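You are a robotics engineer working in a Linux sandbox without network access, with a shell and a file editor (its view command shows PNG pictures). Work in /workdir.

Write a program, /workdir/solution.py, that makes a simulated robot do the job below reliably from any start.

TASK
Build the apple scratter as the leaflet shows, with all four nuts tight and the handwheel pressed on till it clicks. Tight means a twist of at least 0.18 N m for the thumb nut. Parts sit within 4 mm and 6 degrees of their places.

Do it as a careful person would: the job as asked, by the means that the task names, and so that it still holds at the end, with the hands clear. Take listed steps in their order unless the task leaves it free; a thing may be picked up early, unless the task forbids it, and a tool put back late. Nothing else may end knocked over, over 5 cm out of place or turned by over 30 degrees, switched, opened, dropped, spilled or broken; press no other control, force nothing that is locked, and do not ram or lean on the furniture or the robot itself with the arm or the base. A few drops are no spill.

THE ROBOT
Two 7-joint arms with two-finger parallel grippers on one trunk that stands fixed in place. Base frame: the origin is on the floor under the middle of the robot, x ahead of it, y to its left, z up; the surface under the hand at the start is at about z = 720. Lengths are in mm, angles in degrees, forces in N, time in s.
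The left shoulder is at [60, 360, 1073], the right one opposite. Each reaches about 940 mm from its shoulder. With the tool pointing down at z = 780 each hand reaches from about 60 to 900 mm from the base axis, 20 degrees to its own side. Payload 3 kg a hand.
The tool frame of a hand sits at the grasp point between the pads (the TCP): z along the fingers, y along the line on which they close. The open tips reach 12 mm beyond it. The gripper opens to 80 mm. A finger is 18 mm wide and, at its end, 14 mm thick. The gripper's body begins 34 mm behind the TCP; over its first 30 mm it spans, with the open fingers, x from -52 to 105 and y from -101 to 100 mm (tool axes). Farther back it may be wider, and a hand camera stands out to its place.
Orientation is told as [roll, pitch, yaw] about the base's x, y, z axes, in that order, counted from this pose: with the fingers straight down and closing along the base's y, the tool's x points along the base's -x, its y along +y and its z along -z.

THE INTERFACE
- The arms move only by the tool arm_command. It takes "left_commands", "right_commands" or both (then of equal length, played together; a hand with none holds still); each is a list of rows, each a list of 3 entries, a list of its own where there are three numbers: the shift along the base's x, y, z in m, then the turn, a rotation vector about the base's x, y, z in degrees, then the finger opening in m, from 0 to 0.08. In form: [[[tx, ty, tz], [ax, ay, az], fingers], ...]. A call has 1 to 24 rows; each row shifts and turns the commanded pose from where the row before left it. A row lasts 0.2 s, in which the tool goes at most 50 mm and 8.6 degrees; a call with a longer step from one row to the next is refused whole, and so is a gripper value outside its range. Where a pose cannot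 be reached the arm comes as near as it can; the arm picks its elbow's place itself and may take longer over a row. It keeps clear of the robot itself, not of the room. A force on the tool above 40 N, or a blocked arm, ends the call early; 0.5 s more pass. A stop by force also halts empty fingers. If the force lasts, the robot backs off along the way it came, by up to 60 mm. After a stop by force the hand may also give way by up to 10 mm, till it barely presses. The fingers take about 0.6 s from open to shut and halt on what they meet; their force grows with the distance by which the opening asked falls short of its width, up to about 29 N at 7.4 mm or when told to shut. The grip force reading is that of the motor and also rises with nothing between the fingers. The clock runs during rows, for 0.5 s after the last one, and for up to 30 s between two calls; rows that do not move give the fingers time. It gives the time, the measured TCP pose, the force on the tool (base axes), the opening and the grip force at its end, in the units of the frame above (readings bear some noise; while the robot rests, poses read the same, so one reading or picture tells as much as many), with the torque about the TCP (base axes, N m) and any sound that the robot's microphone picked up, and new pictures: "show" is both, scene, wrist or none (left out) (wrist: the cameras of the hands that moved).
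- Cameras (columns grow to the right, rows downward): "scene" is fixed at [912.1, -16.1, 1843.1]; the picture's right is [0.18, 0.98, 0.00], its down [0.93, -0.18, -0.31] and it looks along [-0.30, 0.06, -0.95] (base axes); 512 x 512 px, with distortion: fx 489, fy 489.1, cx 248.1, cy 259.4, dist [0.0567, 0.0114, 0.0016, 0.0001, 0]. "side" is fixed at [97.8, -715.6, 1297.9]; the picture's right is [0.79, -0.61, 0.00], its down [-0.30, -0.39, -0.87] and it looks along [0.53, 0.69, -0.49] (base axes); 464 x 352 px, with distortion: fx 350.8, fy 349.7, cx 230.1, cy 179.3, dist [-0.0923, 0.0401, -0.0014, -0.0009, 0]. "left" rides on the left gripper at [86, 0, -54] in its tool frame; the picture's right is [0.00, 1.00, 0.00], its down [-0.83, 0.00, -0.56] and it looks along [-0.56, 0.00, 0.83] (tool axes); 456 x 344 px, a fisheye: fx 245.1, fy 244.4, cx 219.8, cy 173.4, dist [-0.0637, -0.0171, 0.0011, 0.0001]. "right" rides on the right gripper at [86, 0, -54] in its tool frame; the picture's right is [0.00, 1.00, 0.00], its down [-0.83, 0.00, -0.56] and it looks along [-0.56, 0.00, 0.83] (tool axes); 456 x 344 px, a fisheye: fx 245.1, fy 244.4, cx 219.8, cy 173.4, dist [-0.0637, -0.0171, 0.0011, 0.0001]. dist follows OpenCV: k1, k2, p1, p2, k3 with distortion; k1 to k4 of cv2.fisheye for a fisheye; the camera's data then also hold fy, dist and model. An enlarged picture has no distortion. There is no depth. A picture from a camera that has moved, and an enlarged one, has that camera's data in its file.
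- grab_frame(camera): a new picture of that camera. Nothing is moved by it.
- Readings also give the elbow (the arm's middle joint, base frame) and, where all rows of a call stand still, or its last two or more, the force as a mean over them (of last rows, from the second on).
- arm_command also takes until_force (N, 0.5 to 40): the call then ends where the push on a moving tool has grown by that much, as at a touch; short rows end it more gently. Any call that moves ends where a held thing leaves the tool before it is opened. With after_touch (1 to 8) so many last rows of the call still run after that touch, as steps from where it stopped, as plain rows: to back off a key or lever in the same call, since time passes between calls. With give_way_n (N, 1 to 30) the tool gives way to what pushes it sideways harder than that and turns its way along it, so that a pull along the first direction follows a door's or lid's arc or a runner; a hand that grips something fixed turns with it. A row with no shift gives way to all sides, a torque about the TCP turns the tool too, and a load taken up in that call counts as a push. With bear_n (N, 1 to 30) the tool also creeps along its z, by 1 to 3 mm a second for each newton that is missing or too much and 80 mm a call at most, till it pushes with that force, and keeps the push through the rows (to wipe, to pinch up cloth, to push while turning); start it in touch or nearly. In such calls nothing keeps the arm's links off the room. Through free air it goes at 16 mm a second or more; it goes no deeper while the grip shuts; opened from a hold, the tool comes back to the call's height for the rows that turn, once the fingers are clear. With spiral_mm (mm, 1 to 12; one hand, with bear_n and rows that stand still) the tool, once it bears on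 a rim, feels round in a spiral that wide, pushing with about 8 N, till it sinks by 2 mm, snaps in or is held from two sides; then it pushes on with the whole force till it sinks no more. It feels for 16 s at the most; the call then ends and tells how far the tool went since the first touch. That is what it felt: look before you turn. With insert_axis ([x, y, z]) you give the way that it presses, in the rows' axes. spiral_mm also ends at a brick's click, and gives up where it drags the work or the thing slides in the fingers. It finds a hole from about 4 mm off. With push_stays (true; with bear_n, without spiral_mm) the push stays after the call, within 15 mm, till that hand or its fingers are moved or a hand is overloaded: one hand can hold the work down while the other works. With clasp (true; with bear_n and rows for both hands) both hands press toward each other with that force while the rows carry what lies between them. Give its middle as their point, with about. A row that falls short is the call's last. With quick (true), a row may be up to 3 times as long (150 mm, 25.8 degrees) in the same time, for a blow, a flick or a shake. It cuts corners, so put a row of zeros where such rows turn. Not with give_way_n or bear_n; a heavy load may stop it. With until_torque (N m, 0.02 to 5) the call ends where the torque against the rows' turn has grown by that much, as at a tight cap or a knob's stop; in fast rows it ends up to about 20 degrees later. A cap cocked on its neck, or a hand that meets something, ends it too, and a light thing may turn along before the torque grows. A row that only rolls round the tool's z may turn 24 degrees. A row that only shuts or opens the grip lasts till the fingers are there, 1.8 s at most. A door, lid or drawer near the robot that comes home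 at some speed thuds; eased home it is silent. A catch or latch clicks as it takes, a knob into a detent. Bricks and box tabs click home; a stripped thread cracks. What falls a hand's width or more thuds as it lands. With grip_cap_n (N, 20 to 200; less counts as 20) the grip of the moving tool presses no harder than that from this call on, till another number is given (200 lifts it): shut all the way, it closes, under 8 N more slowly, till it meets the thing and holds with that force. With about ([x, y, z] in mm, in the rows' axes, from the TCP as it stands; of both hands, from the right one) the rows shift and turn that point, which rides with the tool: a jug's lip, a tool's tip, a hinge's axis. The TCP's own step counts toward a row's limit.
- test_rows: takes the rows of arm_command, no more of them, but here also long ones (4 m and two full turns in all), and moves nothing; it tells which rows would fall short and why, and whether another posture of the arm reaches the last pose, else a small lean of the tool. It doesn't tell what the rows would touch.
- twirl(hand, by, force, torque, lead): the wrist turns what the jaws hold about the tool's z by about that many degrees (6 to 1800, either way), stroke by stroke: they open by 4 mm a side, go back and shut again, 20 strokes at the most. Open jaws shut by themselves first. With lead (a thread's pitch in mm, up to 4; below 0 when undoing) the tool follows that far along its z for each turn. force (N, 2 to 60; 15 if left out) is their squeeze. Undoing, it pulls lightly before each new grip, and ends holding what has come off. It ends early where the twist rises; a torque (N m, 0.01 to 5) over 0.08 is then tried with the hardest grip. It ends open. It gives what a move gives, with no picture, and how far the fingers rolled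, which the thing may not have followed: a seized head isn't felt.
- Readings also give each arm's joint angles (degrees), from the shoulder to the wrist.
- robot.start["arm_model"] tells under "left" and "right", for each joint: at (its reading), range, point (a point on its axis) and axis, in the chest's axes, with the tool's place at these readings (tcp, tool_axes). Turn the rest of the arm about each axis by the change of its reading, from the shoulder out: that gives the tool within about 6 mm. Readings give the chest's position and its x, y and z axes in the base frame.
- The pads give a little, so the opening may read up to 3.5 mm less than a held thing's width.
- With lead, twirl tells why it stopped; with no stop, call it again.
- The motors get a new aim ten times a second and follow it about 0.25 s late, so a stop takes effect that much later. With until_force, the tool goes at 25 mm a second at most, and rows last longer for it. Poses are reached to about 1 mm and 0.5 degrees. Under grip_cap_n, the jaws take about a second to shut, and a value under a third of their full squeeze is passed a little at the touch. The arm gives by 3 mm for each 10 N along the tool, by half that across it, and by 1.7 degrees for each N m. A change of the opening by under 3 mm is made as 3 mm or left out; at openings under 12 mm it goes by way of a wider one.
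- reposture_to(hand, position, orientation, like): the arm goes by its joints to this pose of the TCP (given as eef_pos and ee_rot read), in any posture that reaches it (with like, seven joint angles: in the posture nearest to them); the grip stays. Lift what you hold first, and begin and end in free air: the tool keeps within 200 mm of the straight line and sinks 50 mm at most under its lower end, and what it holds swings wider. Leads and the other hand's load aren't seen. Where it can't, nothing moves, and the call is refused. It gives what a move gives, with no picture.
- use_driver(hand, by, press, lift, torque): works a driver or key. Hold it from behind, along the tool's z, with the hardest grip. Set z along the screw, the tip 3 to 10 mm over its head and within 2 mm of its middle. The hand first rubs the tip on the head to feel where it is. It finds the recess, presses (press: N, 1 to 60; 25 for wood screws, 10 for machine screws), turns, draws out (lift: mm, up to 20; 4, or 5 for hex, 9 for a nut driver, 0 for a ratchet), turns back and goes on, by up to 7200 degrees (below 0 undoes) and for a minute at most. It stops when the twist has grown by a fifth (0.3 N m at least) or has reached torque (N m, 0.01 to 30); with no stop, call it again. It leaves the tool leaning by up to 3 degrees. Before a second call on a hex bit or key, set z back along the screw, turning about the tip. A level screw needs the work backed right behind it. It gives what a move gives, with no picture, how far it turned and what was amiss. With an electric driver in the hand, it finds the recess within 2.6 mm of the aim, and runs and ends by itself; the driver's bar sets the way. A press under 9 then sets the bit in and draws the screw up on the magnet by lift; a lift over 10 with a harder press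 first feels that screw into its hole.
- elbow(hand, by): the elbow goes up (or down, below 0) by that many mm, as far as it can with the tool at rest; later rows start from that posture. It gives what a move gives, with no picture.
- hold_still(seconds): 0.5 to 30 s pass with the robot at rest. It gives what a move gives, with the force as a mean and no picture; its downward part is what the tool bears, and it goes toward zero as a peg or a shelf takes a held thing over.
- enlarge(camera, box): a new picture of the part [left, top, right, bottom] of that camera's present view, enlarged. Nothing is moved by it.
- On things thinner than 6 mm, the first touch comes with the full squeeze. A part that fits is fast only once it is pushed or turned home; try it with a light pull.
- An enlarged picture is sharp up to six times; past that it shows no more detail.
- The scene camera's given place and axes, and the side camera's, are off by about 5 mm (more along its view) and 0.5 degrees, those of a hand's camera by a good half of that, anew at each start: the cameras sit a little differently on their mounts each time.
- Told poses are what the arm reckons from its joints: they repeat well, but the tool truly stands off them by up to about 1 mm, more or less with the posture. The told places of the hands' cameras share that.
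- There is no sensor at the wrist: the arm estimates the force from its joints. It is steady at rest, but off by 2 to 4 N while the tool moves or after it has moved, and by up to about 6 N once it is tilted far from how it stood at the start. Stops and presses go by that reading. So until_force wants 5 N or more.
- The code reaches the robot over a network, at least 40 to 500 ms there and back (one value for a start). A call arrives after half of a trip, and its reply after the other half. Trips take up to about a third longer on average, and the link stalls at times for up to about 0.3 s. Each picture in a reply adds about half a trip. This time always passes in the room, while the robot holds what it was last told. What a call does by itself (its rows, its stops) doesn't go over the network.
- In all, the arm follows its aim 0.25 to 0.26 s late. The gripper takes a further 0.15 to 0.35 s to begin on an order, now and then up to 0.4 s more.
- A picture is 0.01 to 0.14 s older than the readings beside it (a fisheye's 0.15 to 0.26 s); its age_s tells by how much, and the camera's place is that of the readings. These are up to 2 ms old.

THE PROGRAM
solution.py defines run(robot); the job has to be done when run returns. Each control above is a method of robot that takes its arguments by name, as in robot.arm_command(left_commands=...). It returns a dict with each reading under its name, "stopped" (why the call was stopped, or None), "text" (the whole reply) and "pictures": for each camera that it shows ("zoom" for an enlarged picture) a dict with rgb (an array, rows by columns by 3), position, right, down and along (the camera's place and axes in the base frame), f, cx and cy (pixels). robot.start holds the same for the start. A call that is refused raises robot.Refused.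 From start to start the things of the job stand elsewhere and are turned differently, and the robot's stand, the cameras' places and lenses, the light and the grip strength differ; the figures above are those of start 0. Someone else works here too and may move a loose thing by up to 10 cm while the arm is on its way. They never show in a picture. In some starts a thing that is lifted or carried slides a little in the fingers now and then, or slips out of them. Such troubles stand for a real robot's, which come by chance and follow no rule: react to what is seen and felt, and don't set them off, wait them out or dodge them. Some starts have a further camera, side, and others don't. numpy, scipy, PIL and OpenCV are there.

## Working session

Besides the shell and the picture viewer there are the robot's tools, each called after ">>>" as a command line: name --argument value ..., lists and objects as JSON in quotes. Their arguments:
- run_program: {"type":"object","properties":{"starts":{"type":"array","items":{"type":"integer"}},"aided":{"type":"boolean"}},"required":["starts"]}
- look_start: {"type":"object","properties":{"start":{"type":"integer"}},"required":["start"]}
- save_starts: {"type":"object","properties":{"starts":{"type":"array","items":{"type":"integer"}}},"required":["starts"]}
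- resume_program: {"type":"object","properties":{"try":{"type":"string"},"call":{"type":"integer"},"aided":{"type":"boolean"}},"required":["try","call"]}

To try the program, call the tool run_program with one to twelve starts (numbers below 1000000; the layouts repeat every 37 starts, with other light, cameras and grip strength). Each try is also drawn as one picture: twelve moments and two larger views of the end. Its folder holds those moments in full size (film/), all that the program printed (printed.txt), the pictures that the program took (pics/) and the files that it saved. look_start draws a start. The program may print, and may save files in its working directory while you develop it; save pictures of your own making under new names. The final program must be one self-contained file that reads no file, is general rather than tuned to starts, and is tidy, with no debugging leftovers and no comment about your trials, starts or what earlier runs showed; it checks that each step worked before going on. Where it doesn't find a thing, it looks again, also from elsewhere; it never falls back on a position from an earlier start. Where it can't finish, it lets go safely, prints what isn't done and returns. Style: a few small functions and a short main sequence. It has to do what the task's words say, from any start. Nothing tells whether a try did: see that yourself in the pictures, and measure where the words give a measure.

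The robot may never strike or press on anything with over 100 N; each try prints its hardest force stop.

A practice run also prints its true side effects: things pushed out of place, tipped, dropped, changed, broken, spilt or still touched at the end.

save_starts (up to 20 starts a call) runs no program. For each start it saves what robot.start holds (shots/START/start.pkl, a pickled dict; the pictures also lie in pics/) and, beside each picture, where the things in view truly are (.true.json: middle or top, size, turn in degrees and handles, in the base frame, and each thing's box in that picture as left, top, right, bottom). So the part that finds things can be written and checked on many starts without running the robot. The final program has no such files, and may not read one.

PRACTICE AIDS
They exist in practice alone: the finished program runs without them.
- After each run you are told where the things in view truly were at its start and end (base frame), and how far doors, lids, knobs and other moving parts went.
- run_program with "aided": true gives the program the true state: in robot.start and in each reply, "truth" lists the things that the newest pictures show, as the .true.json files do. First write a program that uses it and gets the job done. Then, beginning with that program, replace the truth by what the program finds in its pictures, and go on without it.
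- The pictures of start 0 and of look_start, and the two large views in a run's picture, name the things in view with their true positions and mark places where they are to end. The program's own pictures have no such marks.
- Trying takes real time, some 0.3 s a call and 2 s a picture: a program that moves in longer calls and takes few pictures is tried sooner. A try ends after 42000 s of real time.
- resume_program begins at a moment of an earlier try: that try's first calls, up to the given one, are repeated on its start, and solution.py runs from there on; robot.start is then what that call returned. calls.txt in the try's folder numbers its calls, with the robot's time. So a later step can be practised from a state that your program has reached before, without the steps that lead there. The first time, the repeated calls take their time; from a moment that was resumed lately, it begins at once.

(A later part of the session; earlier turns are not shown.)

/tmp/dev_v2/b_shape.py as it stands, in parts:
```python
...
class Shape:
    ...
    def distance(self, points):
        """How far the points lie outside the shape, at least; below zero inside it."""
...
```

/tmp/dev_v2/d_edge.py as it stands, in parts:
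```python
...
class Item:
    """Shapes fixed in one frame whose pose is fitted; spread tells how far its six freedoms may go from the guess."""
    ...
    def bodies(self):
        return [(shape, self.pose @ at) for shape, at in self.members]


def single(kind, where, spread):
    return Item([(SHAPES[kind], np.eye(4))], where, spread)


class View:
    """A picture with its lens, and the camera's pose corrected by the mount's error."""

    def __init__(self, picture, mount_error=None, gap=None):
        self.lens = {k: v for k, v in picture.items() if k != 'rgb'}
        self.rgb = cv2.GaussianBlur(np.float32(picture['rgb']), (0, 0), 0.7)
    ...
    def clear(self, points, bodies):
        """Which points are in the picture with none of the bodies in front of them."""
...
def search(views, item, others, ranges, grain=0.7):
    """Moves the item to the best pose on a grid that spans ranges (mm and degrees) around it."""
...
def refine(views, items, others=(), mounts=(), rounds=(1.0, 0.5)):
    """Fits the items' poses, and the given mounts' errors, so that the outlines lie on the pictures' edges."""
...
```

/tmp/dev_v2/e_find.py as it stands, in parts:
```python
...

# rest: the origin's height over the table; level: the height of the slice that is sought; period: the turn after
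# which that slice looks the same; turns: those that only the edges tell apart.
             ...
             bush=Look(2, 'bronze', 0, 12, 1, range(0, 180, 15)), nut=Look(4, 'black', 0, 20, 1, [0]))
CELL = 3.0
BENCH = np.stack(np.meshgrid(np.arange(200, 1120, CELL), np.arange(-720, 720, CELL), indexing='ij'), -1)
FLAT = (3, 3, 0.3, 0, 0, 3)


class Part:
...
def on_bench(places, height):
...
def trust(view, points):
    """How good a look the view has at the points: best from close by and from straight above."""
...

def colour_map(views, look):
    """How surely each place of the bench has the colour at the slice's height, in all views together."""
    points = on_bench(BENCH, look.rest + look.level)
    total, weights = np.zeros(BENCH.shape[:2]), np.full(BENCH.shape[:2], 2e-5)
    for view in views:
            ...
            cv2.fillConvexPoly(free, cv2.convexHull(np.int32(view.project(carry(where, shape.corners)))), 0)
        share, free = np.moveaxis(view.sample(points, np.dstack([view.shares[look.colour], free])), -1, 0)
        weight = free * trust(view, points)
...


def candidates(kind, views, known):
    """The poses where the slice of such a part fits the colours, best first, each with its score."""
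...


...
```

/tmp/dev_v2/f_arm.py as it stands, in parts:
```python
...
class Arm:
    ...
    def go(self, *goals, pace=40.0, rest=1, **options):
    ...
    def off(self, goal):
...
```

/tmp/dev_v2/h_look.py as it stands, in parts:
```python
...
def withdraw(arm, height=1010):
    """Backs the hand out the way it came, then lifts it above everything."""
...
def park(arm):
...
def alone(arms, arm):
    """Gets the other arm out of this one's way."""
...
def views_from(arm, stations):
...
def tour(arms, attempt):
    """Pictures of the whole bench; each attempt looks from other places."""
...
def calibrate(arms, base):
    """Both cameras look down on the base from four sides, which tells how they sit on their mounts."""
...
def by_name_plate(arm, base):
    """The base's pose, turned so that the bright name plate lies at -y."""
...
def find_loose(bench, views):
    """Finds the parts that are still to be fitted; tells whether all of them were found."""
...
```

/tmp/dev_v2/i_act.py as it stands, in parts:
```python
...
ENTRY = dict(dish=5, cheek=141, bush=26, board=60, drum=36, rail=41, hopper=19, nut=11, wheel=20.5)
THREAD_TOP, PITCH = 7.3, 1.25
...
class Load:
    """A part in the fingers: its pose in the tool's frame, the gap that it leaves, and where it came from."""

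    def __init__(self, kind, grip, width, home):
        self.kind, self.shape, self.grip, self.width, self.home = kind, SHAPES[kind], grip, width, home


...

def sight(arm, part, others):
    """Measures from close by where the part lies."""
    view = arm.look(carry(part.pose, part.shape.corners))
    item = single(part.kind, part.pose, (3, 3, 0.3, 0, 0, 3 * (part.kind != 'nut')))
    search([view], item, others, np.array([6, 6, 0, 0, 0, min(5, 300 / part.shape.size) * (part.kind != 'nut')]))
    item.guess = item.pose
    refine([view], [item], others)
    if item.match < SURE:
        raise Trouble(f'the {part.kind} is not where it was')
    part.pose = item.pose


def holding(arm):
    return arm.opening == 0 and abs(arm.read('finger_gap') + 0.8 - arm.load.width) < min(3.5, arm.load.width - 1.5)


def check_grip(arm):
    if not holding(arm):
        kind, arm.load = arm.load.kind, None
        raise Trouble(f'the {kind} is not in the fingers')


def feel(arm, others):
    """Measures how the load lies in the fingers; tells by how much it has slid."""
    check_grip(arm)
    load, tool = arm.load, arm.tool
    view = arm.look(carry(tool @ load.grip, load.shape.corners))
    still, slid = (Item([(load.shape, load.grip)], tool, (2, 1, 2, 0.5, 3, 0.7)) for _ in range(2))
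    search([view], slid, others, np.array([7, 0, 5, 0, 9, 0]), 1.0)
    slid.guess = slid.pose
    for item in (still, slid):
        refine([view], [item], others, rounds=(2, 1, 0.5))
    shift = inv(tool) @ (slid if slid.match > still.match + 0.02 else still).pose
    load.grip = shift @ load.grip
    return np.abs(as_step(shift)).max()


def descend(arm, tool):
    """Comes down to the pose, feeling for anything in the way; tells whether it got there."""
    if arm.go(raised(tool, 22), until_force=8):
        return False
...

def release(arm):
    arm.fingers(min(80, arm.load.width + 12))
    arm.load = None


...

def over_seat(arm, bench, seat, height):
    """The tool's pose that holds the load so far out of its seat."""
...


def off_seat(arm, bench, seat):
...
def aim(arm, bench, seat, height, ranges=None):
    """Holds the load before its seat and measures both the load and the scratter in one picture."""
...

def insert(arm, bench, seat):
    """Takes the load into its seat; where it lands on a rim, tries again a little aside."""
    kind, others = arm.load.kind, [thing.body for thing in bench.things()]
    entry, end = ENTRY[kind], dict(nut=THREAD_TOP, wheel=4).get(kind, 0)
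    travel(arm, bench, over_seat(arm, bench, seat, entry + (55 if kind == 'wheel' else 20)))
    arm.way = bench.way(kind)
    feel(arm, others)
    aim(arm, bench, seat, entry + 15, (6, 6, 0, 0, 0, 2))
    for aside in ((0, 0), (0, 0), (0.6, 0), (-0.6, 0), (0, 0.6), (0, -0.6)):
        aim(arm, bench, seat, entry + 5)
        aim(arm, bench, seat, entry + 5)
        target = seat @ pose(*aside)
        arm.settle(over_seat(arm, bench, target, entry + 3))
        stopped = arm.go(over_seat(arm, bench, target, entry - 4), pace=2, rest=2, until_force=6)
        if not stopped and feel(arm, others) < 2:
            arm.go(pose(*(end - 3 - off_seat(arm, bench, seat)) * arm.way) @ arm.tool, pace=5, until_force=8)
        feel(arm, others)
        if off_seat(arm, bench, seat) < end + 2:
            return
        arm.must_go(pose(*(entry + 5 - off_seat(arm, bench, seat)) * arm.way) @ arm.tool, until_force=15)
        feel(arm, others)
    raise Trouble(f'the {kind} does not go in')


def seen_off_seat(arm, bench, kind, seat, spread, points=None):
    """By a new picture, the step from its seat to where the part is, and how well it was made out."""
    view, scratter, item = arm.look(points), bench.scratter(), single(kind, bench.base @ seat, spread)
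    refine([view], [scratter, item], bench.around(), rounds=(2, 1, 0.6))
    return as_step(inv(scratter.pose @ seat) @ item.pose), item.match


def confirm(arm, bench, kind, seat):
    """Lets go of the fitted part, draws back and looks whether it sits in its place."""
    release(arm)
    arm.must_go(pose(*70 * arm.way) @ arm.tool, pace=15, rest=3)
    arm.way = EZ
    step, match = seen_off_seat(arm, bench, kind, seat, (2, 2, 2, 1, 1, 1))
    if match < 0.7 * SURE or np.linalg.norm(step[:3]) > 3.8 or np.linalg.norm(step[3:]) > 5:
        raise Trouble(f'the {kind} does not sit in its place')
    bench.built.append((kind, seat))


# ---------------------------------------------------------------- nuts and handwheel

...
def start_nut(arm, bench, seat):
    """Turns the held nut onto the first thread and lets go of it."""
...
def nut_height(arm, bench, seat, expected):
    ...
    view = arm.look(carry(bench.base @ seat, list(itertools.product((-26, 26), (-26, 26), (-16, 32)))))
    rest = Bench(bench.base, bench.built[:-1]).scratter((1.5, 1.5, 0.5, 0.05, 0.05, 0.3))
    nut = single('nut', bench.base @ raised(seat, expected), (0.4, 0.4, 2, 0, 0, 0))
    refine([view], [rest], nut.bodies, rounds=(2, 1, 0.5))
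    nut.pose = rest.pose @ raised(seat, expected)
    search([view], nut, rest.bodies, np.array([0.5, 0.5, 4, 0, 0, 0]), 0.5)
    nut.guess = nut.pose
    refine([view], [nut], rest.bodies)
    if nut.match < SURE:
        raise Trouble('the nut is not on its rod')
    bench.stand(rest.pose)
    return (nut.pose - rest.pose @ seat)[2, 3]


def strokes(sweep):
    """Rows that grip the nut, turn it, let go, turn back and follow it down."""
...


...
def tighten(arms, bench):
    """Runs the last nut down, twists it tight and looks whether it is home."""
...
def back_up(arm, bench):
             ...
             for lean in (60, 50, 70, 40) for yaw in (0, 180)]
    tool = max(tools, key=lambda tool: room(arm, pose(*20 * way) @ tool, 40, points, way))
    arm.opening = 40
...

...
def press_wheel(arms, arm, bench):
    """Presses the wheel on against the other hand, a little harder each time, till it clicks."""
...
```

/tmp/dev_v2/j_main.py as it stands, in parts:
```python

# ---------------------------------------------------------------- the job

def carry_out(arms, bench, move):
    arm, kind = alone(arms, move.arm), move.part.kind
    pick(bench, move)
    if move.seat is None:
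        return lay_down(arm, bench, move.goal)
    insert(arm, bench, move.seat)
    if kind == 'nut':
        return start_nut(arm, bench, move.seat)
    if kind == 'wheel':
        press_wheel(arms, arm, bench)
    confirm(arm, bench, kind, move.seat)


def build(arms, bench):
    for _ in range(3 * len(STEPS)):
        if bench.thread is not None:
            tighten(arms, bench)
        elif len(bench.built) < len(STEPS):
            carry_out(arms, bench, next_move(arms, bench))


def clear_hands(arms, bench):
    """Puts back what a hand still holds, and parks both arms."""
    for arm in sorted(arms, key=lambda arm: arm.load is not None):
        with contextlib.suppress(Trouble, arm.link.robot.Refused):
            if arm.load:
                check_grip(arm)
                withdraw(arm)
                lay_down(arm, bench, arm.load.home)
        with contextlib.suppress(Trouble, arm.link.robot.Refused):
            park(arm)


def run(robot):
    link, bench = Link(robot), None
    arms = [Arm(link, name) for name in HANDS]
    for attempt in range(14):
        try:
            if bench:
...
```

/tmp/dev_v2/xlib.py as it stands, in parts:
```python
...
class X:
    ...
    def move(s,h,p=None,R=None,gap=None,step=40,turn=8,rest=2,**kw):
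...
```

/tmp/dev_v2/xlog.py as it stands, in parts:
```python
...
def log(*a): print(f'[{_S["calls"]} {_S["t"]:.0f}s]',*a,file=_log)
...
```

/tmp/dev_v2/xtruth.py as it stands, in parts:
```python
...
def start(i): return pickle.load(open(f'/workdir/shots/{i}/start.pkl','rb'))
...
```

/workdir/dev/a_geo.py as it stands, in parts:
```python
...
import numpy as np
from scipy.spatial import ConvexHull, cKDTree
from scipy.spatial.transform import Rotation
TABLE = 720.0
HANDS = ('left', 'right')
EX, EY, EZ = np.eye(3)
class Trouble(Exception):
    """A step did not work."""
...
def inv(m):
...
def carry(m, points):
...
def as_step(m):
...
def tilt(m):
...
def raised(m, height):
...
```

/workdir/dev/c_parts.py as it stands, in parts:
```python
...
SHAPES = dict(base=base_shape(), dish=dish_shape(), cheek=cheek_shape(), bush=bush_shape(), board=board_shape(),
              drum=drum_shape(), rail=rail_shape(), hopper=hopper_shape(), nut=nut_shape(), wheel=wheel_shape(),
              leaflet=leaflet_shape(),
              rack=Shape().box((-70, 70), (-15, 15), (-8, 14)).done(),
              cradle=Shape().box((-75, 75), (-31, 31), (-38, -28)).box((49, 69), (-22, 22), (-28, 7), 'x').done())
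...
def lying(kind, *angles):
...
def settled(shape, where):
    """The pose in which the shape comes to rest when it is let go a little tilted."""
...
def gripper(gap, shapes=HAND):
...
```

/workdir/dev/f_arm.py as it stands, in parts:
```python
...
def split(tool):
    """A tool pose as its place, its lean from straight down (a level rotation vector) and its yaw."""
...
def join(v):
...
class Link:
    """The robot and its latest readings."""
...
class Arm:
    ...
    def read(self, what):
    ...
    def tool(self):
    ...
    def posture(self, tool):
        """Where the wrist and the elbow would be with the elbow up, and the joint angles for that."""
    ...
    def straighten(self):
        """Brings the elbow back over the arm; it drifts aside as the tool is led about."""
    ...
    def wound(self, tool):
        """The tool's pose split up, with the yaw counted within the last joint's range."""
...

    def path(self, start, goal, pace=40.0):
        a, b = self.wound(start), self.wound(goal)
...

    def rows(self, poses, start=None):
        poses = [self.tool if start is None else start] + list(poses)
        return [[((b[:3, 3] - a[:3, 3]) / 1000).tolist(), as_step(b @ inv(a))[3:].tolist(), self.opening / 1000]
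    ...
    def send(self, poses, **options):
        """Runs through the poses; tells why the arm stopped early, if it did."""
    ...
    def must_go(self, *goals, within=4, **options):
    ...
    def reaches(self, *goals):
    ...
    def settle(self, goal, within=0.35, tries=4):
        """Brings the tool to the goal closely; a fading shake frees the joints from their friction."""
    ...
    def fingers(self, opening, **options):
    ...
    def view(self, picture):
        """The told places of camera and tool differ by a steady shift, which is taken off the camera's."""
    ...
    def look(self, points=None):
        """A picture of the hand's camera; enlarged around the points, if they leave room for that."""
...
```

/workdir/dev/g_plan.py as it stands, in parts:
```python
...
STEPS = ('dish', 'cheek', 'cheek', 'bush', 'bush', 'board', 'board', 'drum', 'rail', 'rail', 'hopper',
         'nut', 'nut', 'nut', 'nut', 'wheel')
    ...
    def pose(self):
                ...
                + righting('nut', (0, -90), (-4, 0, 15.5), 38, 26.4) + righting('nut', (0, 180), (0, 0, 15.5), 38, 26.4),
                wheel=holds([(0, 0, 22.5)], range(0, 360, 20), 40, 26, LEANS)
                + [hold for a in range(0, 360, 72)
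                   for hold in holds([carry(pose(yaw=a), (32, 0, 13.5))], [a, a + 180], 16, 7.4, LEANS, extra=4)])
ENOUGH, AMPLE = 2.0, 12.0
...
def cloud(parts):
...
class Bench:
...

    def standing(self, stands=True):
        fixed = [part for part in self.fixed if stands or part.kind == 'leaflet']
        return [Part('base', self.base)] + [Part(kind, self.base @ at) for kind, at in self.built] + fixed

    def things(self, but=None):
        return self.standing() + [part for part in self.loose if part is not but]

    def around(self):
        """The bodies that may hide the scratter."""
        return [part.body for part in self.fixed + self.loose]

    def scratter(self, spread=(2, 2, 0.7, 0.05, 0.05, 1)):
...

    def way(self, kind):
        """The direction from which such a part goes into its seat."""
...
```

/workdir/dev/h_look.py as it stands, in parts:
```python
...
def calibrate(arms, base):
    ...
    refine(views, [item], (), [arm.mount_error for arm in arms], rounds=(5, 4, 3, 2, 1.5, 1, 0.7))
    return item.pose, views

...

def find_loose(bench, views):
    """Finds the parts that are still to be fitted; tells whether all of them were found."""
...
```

```bash
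cd /workdir && python3 - <<'E'
p='dev/g_plan.py'; s=open(p).read()
s=s.replace("wheel=holds([(0, 0, 22.5)], range(0, 360, 20), 40, 26, LEANS)","wheel=holds([(0, 0, 22.5)], range(0, 360, 20), 40, 26, LEANS + (47,))")
s=s.replace("[a, a + 180], 16, 7.4, LEANS, extra=4)","[a, a + 180], 16, 7.4, LEANS + (47,), extra=2)")
s=s.replace('''    def way(self, kind):''','''    def missing(self):
        """The kinds of the parts that are still to be fitted and whose place is not known."""
        wanted = collections.Counter(STEPS[len(self.built):])
        return list((wanted - collections.Counter(part.kind for part in self.loose)).elements())

    def way(self, kind):''')
s=s.replace('''    def standing(self, stands=True):
        fixed = [part for part in self.fixed if stands or part.kind == 'leaflet']
        return [Part('base', self.base)] + [Part(kind, self.base @ at) for kind, at in self.built] + fixed

    def things(self, but=None):
        return self.standing() + [part for part in self.loose if part is not but]
''','''    def things(self, but=None):
        built = [Part(kind, self.base @ at) for kind, at in [('base', np.eye(4))] + self.built]
        return built + self.fixed + [part for part in self.loose if part is not but]

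    def bodies(self, but=None):
        return [part.body for part in self.things(but)]
''')
open(p,'w').write(s)

p='dev/d_edge.py'; s=open(p).read()
s=s.replace('''        return [(shape, self.pose @ at) for shape, at in self.members]


def single(kind, where, spread):
    return Item([(SHAPES[kind], np.eye(4))], where, spread)
''','''        return [(shape, self.pose @ at) for shape, at in self.members]

    @property
    def where(self):
        return self.bodies[0][1]


def single(kind, where, spread):
    """One part, in a level frame at its middle."""
    frame = pose(*carry(where, SHAPES[kind].centre))
    return Item([(SHAPES[kind], inv(frame) @ where)], frame, spread)
''')
open(p,'w').write(s)

p='dev/e_find.py'; s=open(p).read()
a=s.index("# rest: the origin's height"); b=s.index("CELL = 3.0")
s=s[:a]+'''# rest: the pose on the table; level: the height of the slice that is sought; period: the turn after which that
# slice looks the same; turns: those that only the edges tell apart.
Look = collections.namedtuple('Look', 'colour rest level period turns')
LOOKS = dict(base=Look('walnut', pose(), 14, 180, [0]), leaflet=Look('white', pose(), 3, 1, [0]),
             hopper=Look('green', pose(), 7, 180, [0]), cheek=Look('oak', pose(), 98, 180, [0, 180]),
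             dish=Look('white', pose(), 2, 180, [0]), board=Look('lime', pose(z=8), 86, 180, [0]),
             drum=Look('beech', pose(z=38), 44, 180, [*range(-36, 37, 9), *range(144, 217, 9)]),
             rail=Look('green', pose(), 20, 180, [0]), wheel=Look('red', pose(), 7, 72, range(0, 360, 72)),
             bush=Look('bronze', pose(), 12, 1, range(0, 180, 15)), nut=Look('black', pose(), 20, 1, [0]))
# The turns of the other poses in which a part may come to rest.
FALLEN = dict(cheek=[(-90, -90), (-90, 90), (90,), (-90,)], board=[(0,), (90,), (0, 90)], drum=[(0,)],
              rail=[(-90, -90), (90,)], bush=[(0, -90), (90, 0, -90), (180, 0, -90)], nut=[(0, -90), (0, 180)])
'''+s[b:]
s=s.replace('''def colour_map(views, look):
    """How surely each place of the bench has the colour at the slice's height, in all views together."""
    points = on_bench(BENCH, look.rest + look.level)
''','''def colour_map(views, colour, height):
    """How surely each place of the bench has the colour at that height, in all views together."""
    points = on_bench(BENCH, height)
''').replace("view.shares[look.colour]","view.shares[colour]")
a=s.index("def candidates(")
s=s[:a]+'''def all_looks(kind):
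    """How the part looks when upright, and in each of its other rests."""
    shape, upright = SHAPES[kind], LOOKS[kind]
    period, turns = (1, range(0, 360, 20)) if shape.size < 30 else (180, upright.turns if kind == 'drum' else [0, 180])
    rests = [lying(kind, *angles) for angles in FALLEN.get(kind, ())]
    return [upright] + [Look(upright.colour, rest, 0.7 * carry(rest, shape.corners)[:, 2].max(), period, turns) for rest in rests]


def candidates(kind, look, views, known, support=0, region=True):
    """The places where the slice of such a part fits the colours, best first; the part may stand on a support."""
    shape, seen = SHAPES[kind], colour_map(views, look.colour, support + look.level)
    half = np.linalg.norm(carry(look.rest, shape.corners)[:, :2], axis=1).max() // CELL + 5
    line = np.arange(-half, half + 1) * CELL
    patch = np.stack(np.meshgrid(line, line, look.level, indexing='ij'), -1).reshape(-1, 3)
    yaws, scores = np.arange(0, look.period, min(5, 400 / shape.size)), []
    for yaw in yaws:
        gap = shape.distance(carry(inv(pose(yaw=yaw) @ look.rest), patch)).reshape(len(line), -1)
        inside, around = gap < 0, (gap > 2) & (gap < 11)
        stencil = np.float32(inside / inside.sum() - 0.8 * around / around.sum())
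        scores.append(cv2.filter2D(seen, -1, stencil, borderType=cv2.BORDER_CONSTANT))
    best, turns = np.max(scores, 0) * (IN_REACH & region), yaws[np.argmax(scores, 0)]
    while best.max() > 0.12:
        index = np.unravel_index(best.argmax(), best.shape)
        place = pose(*BENCH[index], TABLE + support, yaw=turns[index])
        if not any(overlap(Part(kind, place @ look.rest), other) for other in known):
            yield Guess(best[index], place, look)
        best[np.linalg.norm(BENCH - BENCH[index], axis=-1) < max(20, 0.25 * shape.size)] = 0


def overlap(part, other):
    """Whether the part would lie within the other; it may lie in a stand, and between the rods of the base."""
    core = part.shape.centre + 0.5 * (part.shape.corners - part.shape.centre)
    points = carry(inv(other.pose) @ part.pose, np.vstack([core, part.shape.centre]))
    if other.kind == 'base':
        return (other.shape.distance(points) < 0).mean() > 0.15
    inside = (points @ other.shape.cover[:, :3].T + other.shape.cover[:, 3]).max(1) < 0
    return inside.mean() > 0.15 and STANDS.get(part.kind) != other.kind


def fit_turned(views, kind, guess, others, height=0):
    """Fits the part in each turn that the colours leave open, and returns the fit that lies best on the edges."""
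    ranges = np.array([7, 7, height, 0, 0, min(8, 500 / SHAPES[kind].size) * (guess.look.period * len(guess.look.turns) > 1)])
    items = [single(kind, guess.place @ pose(yaw=turn) @ guess.look.rest, (3, 3, 0.3 + height / 3, 0, 0, 3))
             for turn in guess.look.turns]
    for item in items:
        search(views, item, others, ranges, 1.0 + height / 16)
        item.guess = item.pose
        refine(views, [item], others, rounds=(1.5, 1.0, 0.6))
    return max(items, key=lambda item: item.match)


def find(kind, count, views, known):
    """Up to so many upright parts of the kind, other than the known things."""
    found, others = [], [part.body for part in known]
    guesses = list(itertools.islice(candidates(kind, LOOKS[kind], views, known), count + 2))
    for guess in guesses[:count] + [guess for guess in guesses[count:] if guess.score > 0.75 * guesses[count - 1].score]:
        middle = carry(guess.place @ guess.look.rest, [SHAPES[kind].centre])
        nearest = sorted(views, key=lambda view: -(trust(view, middle) * (0.2 + view.clear(middle, others)))[0])[:4]
        item = fit_turned(nearest, kind, guess, others)
        found.append((guess.score * item.match, Part(kind, item.where)))
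    parts = []
    for worth, part in sorted(found, key=lambda entry: -entry[0]):
        if worth > 0.1 and not any(overlap(part, other) for other in parts):
            parts.append(part)
    return parts[:count]
'''
s=s.replace('''FLAT = (3, 3, 0.3, 0, 0, 3)
''','''IN_REACH = (np.hypot(BENCH[..., 0] - 60, np.abs(BENCH[..., 1]) - 360) < 925) | (BENCH[..., 0] < 980) & (abs(BENCH[..., 1]) < 360)
STANDS = dict(board='rack', drum='cradle')
FLAT = (3, 3, 0.3, 0, 0, 3)
SURE = 0.45
Guess = collections.namedtuple('Guess', 'score place look')
''')
open(p,'w').write(s)

p='dev/h_look.py'; s=open(p).read()
s=s.replace("    return item.pose, views","    return item.where, views")
a=s.index("def find_loose(")
s=s[:a]+'''def add_loose(bench, part):
    """Notes a part, and the stand that it is in."""
    bench.loose.append(part)
    in_stand = part.kind in STANDS and abs(part.pose[2, 3] - TABLE - LOOKS[part.kind].rest[2, 3]) < 3 and tilt(part.pose) < 3
    if in_stand and not any(other.kind == STANDS[part.kind] and np.linalg.norm((other.pose - part.pose)[:3, 3]) < 15
                            for other in bench.fixed):
        bench.fixed.append(Part(STANDS[part.kind], part.pose))


def first_survey(arms):
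    for attempt in range(4):
        views = tour(arms, attempt)
        for base in find('base', 1, views, []):
            where, close = calibrate(arms, base.pose)
            bench = Bench(by_name_plate(arms[0], where))
            bench.fixed = find('leaflet', 1, views + close, bench.things())
            for kind in LOOKS:
                for part in find(kind, STEPS.count(kind), views + close, bench.things()) if kind in STEPS else ():
                    add_loose(bench, part)
            if bench.missing():
                survey(arms, bench, attempt + 1)
            return bench
    raise Trouble('the base was not found')


def guesses(bench, kind, views):
    """Where the colours suggest such a part, in any rest, on the table or on the scratter; best first."""
    over = (np.abs(carry(inv(bench.base), on_bench(BENCH, 0))[..., :2]) < (85, 108)).all(-1)
    tops = {20} | {dict(cheek=120, rail=142, hopper=150).get(other, 20) for other, _ in bench.built}
    seat = [(LOOKS[kind], SEATS[kind][0][2, 3] - LOOKS[kind].rest[2, 3], over)] * (kind == STEPS[len(bench.built)] != 'wheel')
    trials = [(look, top, over if top else True) for look in all_looks(kind) for top in {0} | tops] + seat
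    found = [guess for look, top, region in trials
             for guess in itertools.islice(candidates(kind, look, views, bench.things(), top, region), 1 if top else 3)]
    return sorted(found, key=lambda guess: -guess.score)


def close_views(arms, kind, place):
    """Enlarged pictures of the place from three sides."""
    arm, size = alone(arms, arms[int(place[1] < 0)]), SHAPES[kind].size + 15
    box, views = place + list(itertools.product((-size, size), (-size, size), (0, size))), []
    for yaw in (70, -40, -150):
        views_from(arm, [pose(*place[:2], 1010, yaw=arm.side * yaw) @ pose(x=-80)])
        views.append(arm.look(box))
    return views


def best_fit(bench, kind, guesses, views):
    """The fit that lies best on the edges; a part that does not lie flat gets to tilt."""
    others = bench.bodies()
    items = [fit_turned(views, kind, guess, others, 8 * (guess.place[2, 3] > TABLE)) for guess in guesses]
    for item in sorted(items, key=lambda item: -item.match)[:3]:
        free = single(kind, item.where, (5, 5, 5, 8, 8, 5))
        refine(views, [free], others, rounds=(5, 4, 3, 2, 1.5, 1, 0.6))
        if free.match > item.match + 0.1 and carry(free.where, SHAPES[kind].corners)[:, 2].min() > TABLE - 2.5:
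            items.append(free)
    return max(items, key=lambda item: item.match * min(1, item.seen / 0.3))


def note(bench, part):
    """Takes a part that was found for built if it sits in its seat, else for loose."""
    for seat, turn in itertools.product(bench.free_seats(part.kind), SYMMETRIES[part.kind]):
        step = as_step(inv(bench.base @ seat) @ part.pose @ turn)
        nut = part.kind == 'nut'
        if part.kind == STEPS[len(bench.built)] and (np.abs(step) < (3, 3, 8.5 if nut else 3, 4, 4, 8 if nut else 4)).all():
            bench.built.append((part.kind, seat))
            bench.thread = max(0, step[2]) if nut else None
            return
    add_loose(bench, part)


def recover(arms, bench, kind, views):
    """Looks closely at the likeliest places of a missing part, till it is made out."""
    left = guesses(bench, kind, views)
    for _ in range(3 if left else 0):
        place = left[0].place[:3, 3]
        near = [np.linalg.norm(guess.place[:2, 3] - place[:2]) < 15 + 0.6 * SHAPES[kind].size for guess in left]
        item = best_fit(bench, kind, itertools.compress(left, near), close_views(arms, kind, place))
        left = [guess for guess, used in zip(left, near) if not used]
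        if item.match > SURE and not any(overlap(Part(kind, item.where), other) for other in bench.things()):
            return note(bench, Part(kind, item.where))
        if not left:
            return


def survey(arms, bench, attempt):
    """Looks the bench over anew, and from elsewhere too while something is missing."""
    views = []
    for more in range(2):
        views += tour(arms, attempt + more)
        scratter = bench.scratter(FLAT)
        search(views, scratter, [], np.array([12, 12, 0, 0, 0, 4]), 1.5)
        refine(views, [scratter], rounds=(2, 1))
        bench.stand(scratter.pose)
        for kind in bench.missing():
            recover(arms, bench, kind, views)
        if not bench.missing():
            return
'''
open(p,'w').write(s)

open('dev/h_route.py','w').write('''

# ---------------------------------------------------------------- ways across the bench

def cells(points):
    return tuple(((points[:, :2] - BENCH[0, 0]) / CELL).round().astype(int).clip(0, np.array(BENCH.shape[:2]) - 1).T)


def relief(points, reach, floor):
    """For each place of the bench, the height of the highest point within reach of it."""
    heights = np.full(BENCH.shape[:2], floor, np.float32)
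    np.maximum.at(heights, cells(points), points[:, 2])
    return cv2.dilate(heights, cv2.getStructuringElement(cv2.MORPH_ELLIPSE, (2 * round(reach / CELL) + 1,) * 2))


def thinned(points, spacing=14):
    return points[np.unique((points / spacing).round(), axis=0, return_index=True)[1]]


class Router:
    """Finds ways on which a load stays low, and over bare table where it can, so that a slip does little harm."""

    def __init__(self, arm, bench):
        points, load = cloud(bench.things()), arm.load
        self.arm, self.pace = arm, 20 if load else 40
        self.near, self.far = (relief(points, reach, TABLE + (0 if load else 100)) for reach in (24, 80))
        self.load = thinned(carry(load.grip, load.shape.skin)) if load else np.zeros((1, 3))
        self.bulk = np.vstack([self.load] + [thinned(carry(at, shape.skin)) for shape, at in gripper(80)])

    def least_height(self, tool):
        """The height of the tool at which the load, the hand and the arm pass over everything."""
        bulk = carry(tool, self.bulk)
        axes = np.vstack([np.linspace(a, b, 4) for a, b, _ in limbs(tool, self.arm.posture(tool))])
        return tool[2, 3] + max((self.near[cells(bulk)] + 24 - bulk[:, 2]).max(), (self.far[cells(axes)] + 75 - axes[:, 2]).max())

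    def route(self, start, via, goal):
        """The risk of the way by that place, and its poses."""
        line = self.arm.path(start, goal, self.pace, via)
        poses = [start] + [self.arm.over(tool, 0) for tool in line[:-1]] + [goal]
        heights = maximum_filter1d([self.least_height(tool) for tool in poses], 3, mode='nearest')
        heights = grey_closing(np.r_[start[2, 3], heights, goal[2, 3]], 7, mode='nearest')
        heights[1], heights[-2] = heights[:2].max(), heights[-2:].max()
        poses = [raised(tool, height - tool[2, 3]) for tool, height in zip(poses, heights[1:])]
        loads = [carry(tool, self.load) for tool in poses]
        risks = [40 + load[:, 2].min() - TABLE + 4 * min(120, self.near[cells(load)].max() - TABLE) for load in loads]
        steps = np.abs(np.diff(heights)) / self.pace
        return risks @ (1 + (steps[:-1] + steps[1:]) / 2), poses

    def best(self, start, goal):
        a, b = start[:2, 3], goal[:2, 3]
        vias = [via for via in VIAS if self.arm.load and self.arm.side * via[1] > -200
                and np.linalg.norm(via - self.arm.shoulder[:2]) < 780
                and np.linalg.norm(via - a) + np.linalg.norm(via - b) < np.linalg.norm(a - b) + 260]
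        return min((self.route(start, via, goal) for via in [(a + b) / 2] + vias), key=lambda option: option[0])[1]


VIAS = np.array(list(itertools.product(range(330, 800, 65), range(-520, 521, 65))), float)


def travel(arm, bench, goal):
    """Takes the hand to the goal, which it comes down to from above."""
    router = Router(arm, bench)
    poses = router.best(arm.tool, goal)
    for first in range(0, len(poses), 14):
        arm.must_go(*poses[first:first + 14], within=60, pace=router.pace, rest=0)
        arm.straighten()
    arm.must_go(goal, pace=router.pace, rest=3)
''')
p='dev/a_geo.py'; s=open(p).read()
s=s.replace("from scipy.spatial import ConvexHull","from scipy.ndimage import grey_closing, maximum_filter1d\nfrom scipy.spatial import ConvexHull")
open(p,'w').write(s)
p='dev/f_arm.py'; s=open(p).read()
old=s[s.index("    def path(self"):s.index("    def rows(self")]
new='''    def path(self, start, goal, pace=40.0, via=None):
        """Steps from one pose to the other; the tool turns evenly, and may go round by a place on the bench."""
        a, b = self.wound(start), self.wound(goal)
        corner = (a + b) / 2
        corner[:2] = corner[:2] if via is None else via
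        first, second = np.linalg.norm(corner[:3] - a[:3]) + 1e-6, np.linalg.norm(b[:3] - corner[:3]) + 1e-6
        share = first / (first + second)
        corner[3:] = a[3:] + share * (b - a)[3:]
        turn = np.linalg.norm(b[3:5] - a[3:5]) + abs(b[5] - a[5])
        n = int(np.ceil(max((first + second) / pace, turn / 8, 1) - 1e-3))
        shares = np.arange(1, n + 1) / n if n < 3 else np.r_[(np.arange(n) + 0.5) / n, 1]
        return [join(v) for v in np.transpose([np.interp(shares, (0, share, 1), ends) for ends in zip(a, corner, b)])]

'''
s=s.replace(old,new)
s=s.replace('''    def rows(self, poses, start=None):
        poses = [self.tool if start is None else start] + list(poses)''','''    def rows(self, poses):
        poses = [self.tool] + list(poses)''')
open(p,'w').write(s)
E
grep -n "standing(" dev/[a-w]_*.py
```

```text
(no output)
```

```bash
cd /workdir && python3 - <<'E'
import re,glob,collections,numpy as np
d=collections.defaultdict(list)
for f in glob.glob('runs/022_start*/log.txt'):
    k=None
    for l in open(f):
        w=l.split()
        if len(w)>3 and w[2] in('FIT','STAGE'): k=w[3]
        if len(w)>3 and w[3] in('sight','feel'):
            m=max(map(float,re.findall(r'm=([\d.]+)',l))); d[k,w[3]].append(m)
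for k in sorted(d): print(k,len(d[k]),np.round(sorted(d[k])[:6],2),np.median(d[k]))
E
python3 - <<'E'
p='/workdir/dev/i_act.py'; s=open(p).read()
s=s.replace("SURE = 0.45\n","")
a=s.index("def travel("); b=s.index("def over_seat(")
s=s[:a]+'''def sight(arm, part, others):
    """Measures from close by where the part lies. Small parts look much alike in all rests, so they must match well."""
    view, size = arm.look(carry(part.pose, part.shape.corners)), part.shape.size
    turns = part.kind != 'nut' or abs(part.pose[2, 2]) < 0.9
    item = single(part.kind, part.pose, (3, 3, 0.3, 0, 0, 3 * turns))
    search([view], item, others, np.array([6, 6, 0, 0, 0, min(12, 300 / size) * turns]))
    item.guess = item.pose
    refine([view], [item], others)
    if item.match < (0.65 if size < 30 and tilt(part.pose) < 1 else SURE):
        raise Trouble(f'the {part.kind} is not where it was')
    part.pose = item.where


def check_grip(arm):
    if arm.opening or abs(arm.read('finger_gap') - arm.load.gap) > min(3.5, arm.load.gap / 2):
        kind, arm.load = arm.load.kind, None
        raise Trouble(f'the {kind} is not in the fingers')


def feel(arm, others):
    """Measures how the load lies in the fingers; tells by how much it has slid."""
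    check_grip(arm)
    load, tool = arm.load, arm.tool
    view = arm.look(carry(tool @ load.grip, load.shape.corners))
    still, slid = (Item([(load.shape, load.grip)], tool, (2, 1, 2, 0.5, 3, 0.7)) for _ in range(2))
    search([view], slid, others, np.array([7, 0, 5, 0, 9, 0]), 1.0)
    slid.guess = slid.pose
    for item in (still, slid):
        refine([view], [item], others, rounds=(2, 1, 0.5))
    shift = inv(tool) @ (slid if slid.match > still.match + 0.02 else still).pose
    load.grip = shift @ load.grip
    return np.abs(as_step(shift)).max()


def back_off(arm, distance, **options):
    arm.must_go(pose(*distance * arm.way) @ arm.tool, **options)


def descend(arm, tool):
    """Comes to the pose, feeling for anything in the way; tells whether it got there."""
    before = pose(*22 * arm.way) @ tool
    for _ in range(2):
        if not arm.go(before, until_force=8):
            arm.settle(before, 0.5)
            if not arm.go(tool, pace=4, rest=2, until_force=7) or arm.off(tool) < 2.5:
                return True
        back_off(arm, 8)
    return False


def pick(bench, move):
    arm, part, hold = move.arm, move.part, move.hold
    grasp, arm.opening = inv(part.pose) @ move.tool, hold.opening
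    arm.failed.append(move.tool)
    travel(arm, bench, pose(*70 * approach(move.tool)) @ move.tool)
    arm.way = approach(move.tool)
    bench.loose.remove(part)
    sight(arm, part, bench.bodies())
    tool = part.pose @ grasp
    if not (arm.reaches(tool) and descend(arm, tool)):
        raise Trouble(f'the hand does not get at the {part.kind}')
    if hold.creep:
        arm.fingers(hold.width + 4.2)
        arm.go(tool @ pose(x=hold.creep), pace=2, rest=2)
    gap = arm.fingers(0)
    if not hold.width - min(9, 0.7 * hold.width) < gap < hold.width + 3:
        arm.fingers(hold.opening)
        raise Trouble(f'the fingers missed the {part.kind}')
    arm.failed.pop()
    arm.load, arm.way = Load(part.kind, inv(arm.tool) @ tool @ inv(hold.pose), gap, tool @ inv(hold.pose)), EZ
    back_off(arm, 25, pace=8, rest=3)
    feel(arm, bench.bodies())


def release(arm):
    arm.fingers(min(80, arm.load.gap + 13))
    arm.load = None


def lay_down(arm, bench, where):
    """Puts the load on the table, or back into its stand."""
    load = arm.load
    travel(arm, bench, raised(where, 32) @ inv(load.grip))
    feel(arm, bench.bodies())
    arm.settle(raised(where, 22) @ inv(load.grip), 0.6)
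    if not arm.go(raised(where, 4) @ inv(load.grip), pace=4, rest=0, until_force=6):
        arm.go(raised(where, -2) @ inv(load.grip), pace=1, until_force=6)
    release(arm)
    arm.way, part = approach(arm.tool), Part(load.kind, settled(load.shape, where))
    back_off(arm, 70, pace=20, rest=3)
    arm.way = EZ
    sight(arm, part, bench.bodies())
    bench.loose.append(part)


'''+s[b:]
s=s.replace('''    def __init__(self, kind, grip, width, home):
        self.kind, self.shape, self.grip, self.width, self.home = kind, SHAPES[kind], grip, width, home''','''    def __init__(self, kind, grip, gap, home):
        self.kind, self.shape, self.grip, self.gap, self.home = kind, SHAPES[kind], grip, gap, home''')
a=s.index("def insert("); b=s.index("# ---------------------------------------------------------------- nuts and handwheel")
s=s[:a]+'''def insert(arm, bench, seat):
    """Takes the load into its seat; where it lands on a rim, tries again a little aside or feels for the hole."""
    kind, others = arm.load.kind, bench.bodies()
    entry, end = ENTRY[kind], dict(nut=THREAD_TOP, wheel=4).get(kind, 0)
    travel(arm, bench, over_seat(arm, bench, seat, entry + (55 if kind == 'wheel' else 20)))
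    arm.way = bench.way(kind)
    feel(arm, others)
    aim(arm, bench, seat, entry + 15, (6, 6, 0, 0, 0, 2))
    for aside in ((0, 0), (0, 0), (0.6, 0), (-0.6, 0), (0, 0.6), (0, -0.6)):
        aim(arm, bench, seat, entry + 5)
        aim(arm, bench, seat, entry + 5)
        target = seat @ pose(*aside)
        arm.settle(over_seat(arm, bench, target, entry + 3))
        stopped = arm.go(over_seat(arm, bench, target, entry - 4), pace=2, rest=2, until_force=6)
        if kind == 'nut' and off_seat(arm, bench, seat) > end + 2:
            arm.send([arm.tool] * 4, bear_n=8, spiral_mm=3)
        elif not stopped and feel(arm, others) < 2:
            arm.go(pose(*(end - 3 - off_seat(arm, bench, seat)) * arm.way) @ arm.tool, pace=5, until_force=8)
        feel(arm, others)
        if off_seat(arm, bench, seat) < end + 2:
            return
        back_off(arm, entry + 5 - off_seat(arm, bench, seat), until_force=15)
        feel(arm, others)
    raise Trouble(f'the {kind} does not go in')


def leave(arm):
    """Lets go of the fitted part and draws back."""
    release(arm)
    back_off(arm, 70, pace=15, rest=3)
    arm.way = EZ


def confirm(arm, bench, kind, seat):
    """Looks whether the part sits in its place."""
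    scratter, item = bench.scratter(), single(kind, bench.base @ seat, (2, 2, 2, 1, 1, 1))
    refine([arm.look()], [scratter, item], bench.around(), rounds=(2, 1, 0.6))
    step = as_step(inv(scratter.pose @ seat) @ item.where)
    if item.match < 0.7 * SURE or np.linalg.norm(step[:3]) > 3.8 or np.linalg.norm(step[3:]) > 5:
        raise Trouble(f'the {kind} does not sit in its place')


'''+s[b:]
a=s.index("    rest = Bench(bench.base, bench.built[:-1])"); b=s.index("def strokes(")
s=s[:a]+'''    rest = Bench(bench.base, bench.built[:-1]).scratter((1.5, 1.5, 0.5, 0.05, 0.05, 0.3))
    refine([view], [rest], [(SHAPES['nut'], bench.base @ raised(seat, expected))], rounds=(2, 1, 0.5))
    nut = single('nut', rest.pose @ raised(seat, expected), (0.4, 0.4, 2, 0, 0, 0))
    search([view], nut, rest.bodies, np.array([0.5, 0.5, 4, 0, 0, 0]), 0.5)
    nut.guess = nut.pose
    refine([view], [nut], rest.bodies)
    if nut.match < SURE:
        raise Trouble('the nut is not on its rod')
    bench.stand(rest.pose)
    return (nut.where - rest.pose @ seat)[2, 3]


'''+s[b:]
s=s.replace("room(arm, pose(*20 * way) @ tool, 40, points, way)","room(arm, pose(*20 * way) @ tool, 40, points)")
open(p,'w').write(s)
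p='/workdir/dev/h_look.py'; s=open(p).read()
s=s.replace("bench.thread = max(0, step[2]) if nut else None","bench.thread = max(0, step[2] - 1) if nut else None")
open(p,'w').write(s)
open('/workdir/dev/j_main.py','w').write('''

# ---------------------------------------------------------------- the job

def carry_out(arms, bench, move):
    arm, kind = alone(arms, move.arm), move.part.kind
    pick(bench, move)
    if move.seat is None:
        return lay_down(arm, bench, move.goal)
    insert(arm, bench, move.seat)
    if kind == 'nut':
        start_nut(arm, bench, move.seat)
    elif kind == 'wheel':
        press_wheel(arms, arm, bench)
        leave(arm)
    else:
        leave(arm)
        confirm(arm, bench, kind, move.seat)
    bench.built.append((kind, move.seat))


def build(arms, bench):
    for _ in range(3 * len(STEPS)):
        if bench.thread is not None:
            tighten(arms, bench)
        elif len(bench.built) < len(STEPS):
            carry_out(arms, bench, next_move(arms, bench))


def put_back(arm, bench):
    """Puts what the hand still holds back where it came from, or else down where it is."""
    try:
        check_grip(arm)
        withdraw(arm, 0)
        lay_down(arm, bench, arm.load.home)
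    finally:
        if arm.load:
            arm.go(raised(arm.tool, TABLE - arm.tool[2, 3]), pace=5, until_force=8)
            release(arm)


def clear_hands(arms, bench):
    for arm in sorted(arms, key=lambda arm: arm.load is not None):
        with contextlib.suppress(Trouble, arm.link.robot.Refused):
            if arm.load:
                put_back(arm, bench)
        with contextlib.suppress(Trouble, arm.link.robot.Refused):
            park(arm)


def run(robot):
    link, bench = Link(robot), None
    arms, done, stalls = [Arm(link, name) for name in HANDS], 0, 0
    while done < len(STEPS) and stalls < 7:
        try:
            if bench:
                survey(arms, bench, stalls)
            bench = bench or first_survey(arms)
            build(arms, bench)
        except (Trouble, robot.Refused) as trouble:
            print('Trouble:', trouble)
        clear_hands(arms, bench)
        stalls += 1
        if bench and bench.thread is not None:
            bench.built.pop()
            bench.thread = None
        if bench and len(bench.built) > done:
            done, stalls = len(bench.built), 0
    print('Not done: ' + ', '.join(STEPS[done:]) if STEPS[done:] else 'The scratter is built.')
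''')
p='/workdir/dev/i_act.py'; s=open(p).read()
s=s.replace("    release(arm)\n    bench.built.append(('nut', seat))\n","    release(arm)\n")
open(p,'w').write(s)
E
```

```text
('board', 'feel') 72 [0.87 0.87 0.88 0.88 0.89 0.89] 0.92
('board', 'sight') 19 [0.81 0.81 0.81 0.82 0.83 0.84] 0.85
('bush', 'feel') 91 [0.85 0.85 0.85 0.85 0.86 0.86] 0.9
('bush', 'sight') 49 [0.06 0.82 0.83 0.84 0.84 0.85] 0.89
('cheek', 'feel') 87 [0.79 0.81 0.81 0.82 0.82 0.82] 0.88
('cheek', 'sight') 29 [0.8  0.8  0.83 0.84 0.84 0.84] 0.86
('dish', 'feel') 38 [0.71 0.71 0.72 0.72 0.72 0.73] 0.795
('dish', 'sight') 15 [0.12 0.14 0.2  0.21 0.71 0.71] 0.76
('drum', 'feel') 39 [0.58 0.6  0.61 0.63 0.66 0.69] 0.73
('drum', 'sight') 9 [0.61 0.62 0.66 0.67 0.67 0.68] 0.67
('hopper', 'feel') 40 [0.57 0.58 0.58 0.59 0.59 0.59] 0.67
('hopper', 'sight') 10 [0.71 0.73 0.74 0.75 0.75 0.76] 0.755
('nut', 'feel') 236 [0.71 0.74 0.76 0.78 0.84 0.88] 0.92
('nut', 'sight') 102 [0.32 0.32 0.33 0.33 0.33 0.33] 0.85
('rail', 'feel') 79 [0.86 0.87 0.88 0.89 0.89 0.89] 0.92
('rail', 'sight') 25 [0.63 0.66 0.75 0.76 0.77 0.78] 0.83
('wheel', 'feel') 46 [0.59 0.65 0.66 0.7  0.72 0.74] 0.76
('wheel', 'sight') 25 [0.28 0.3  0.68 0.69 0.71 0.71] 0.75
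```

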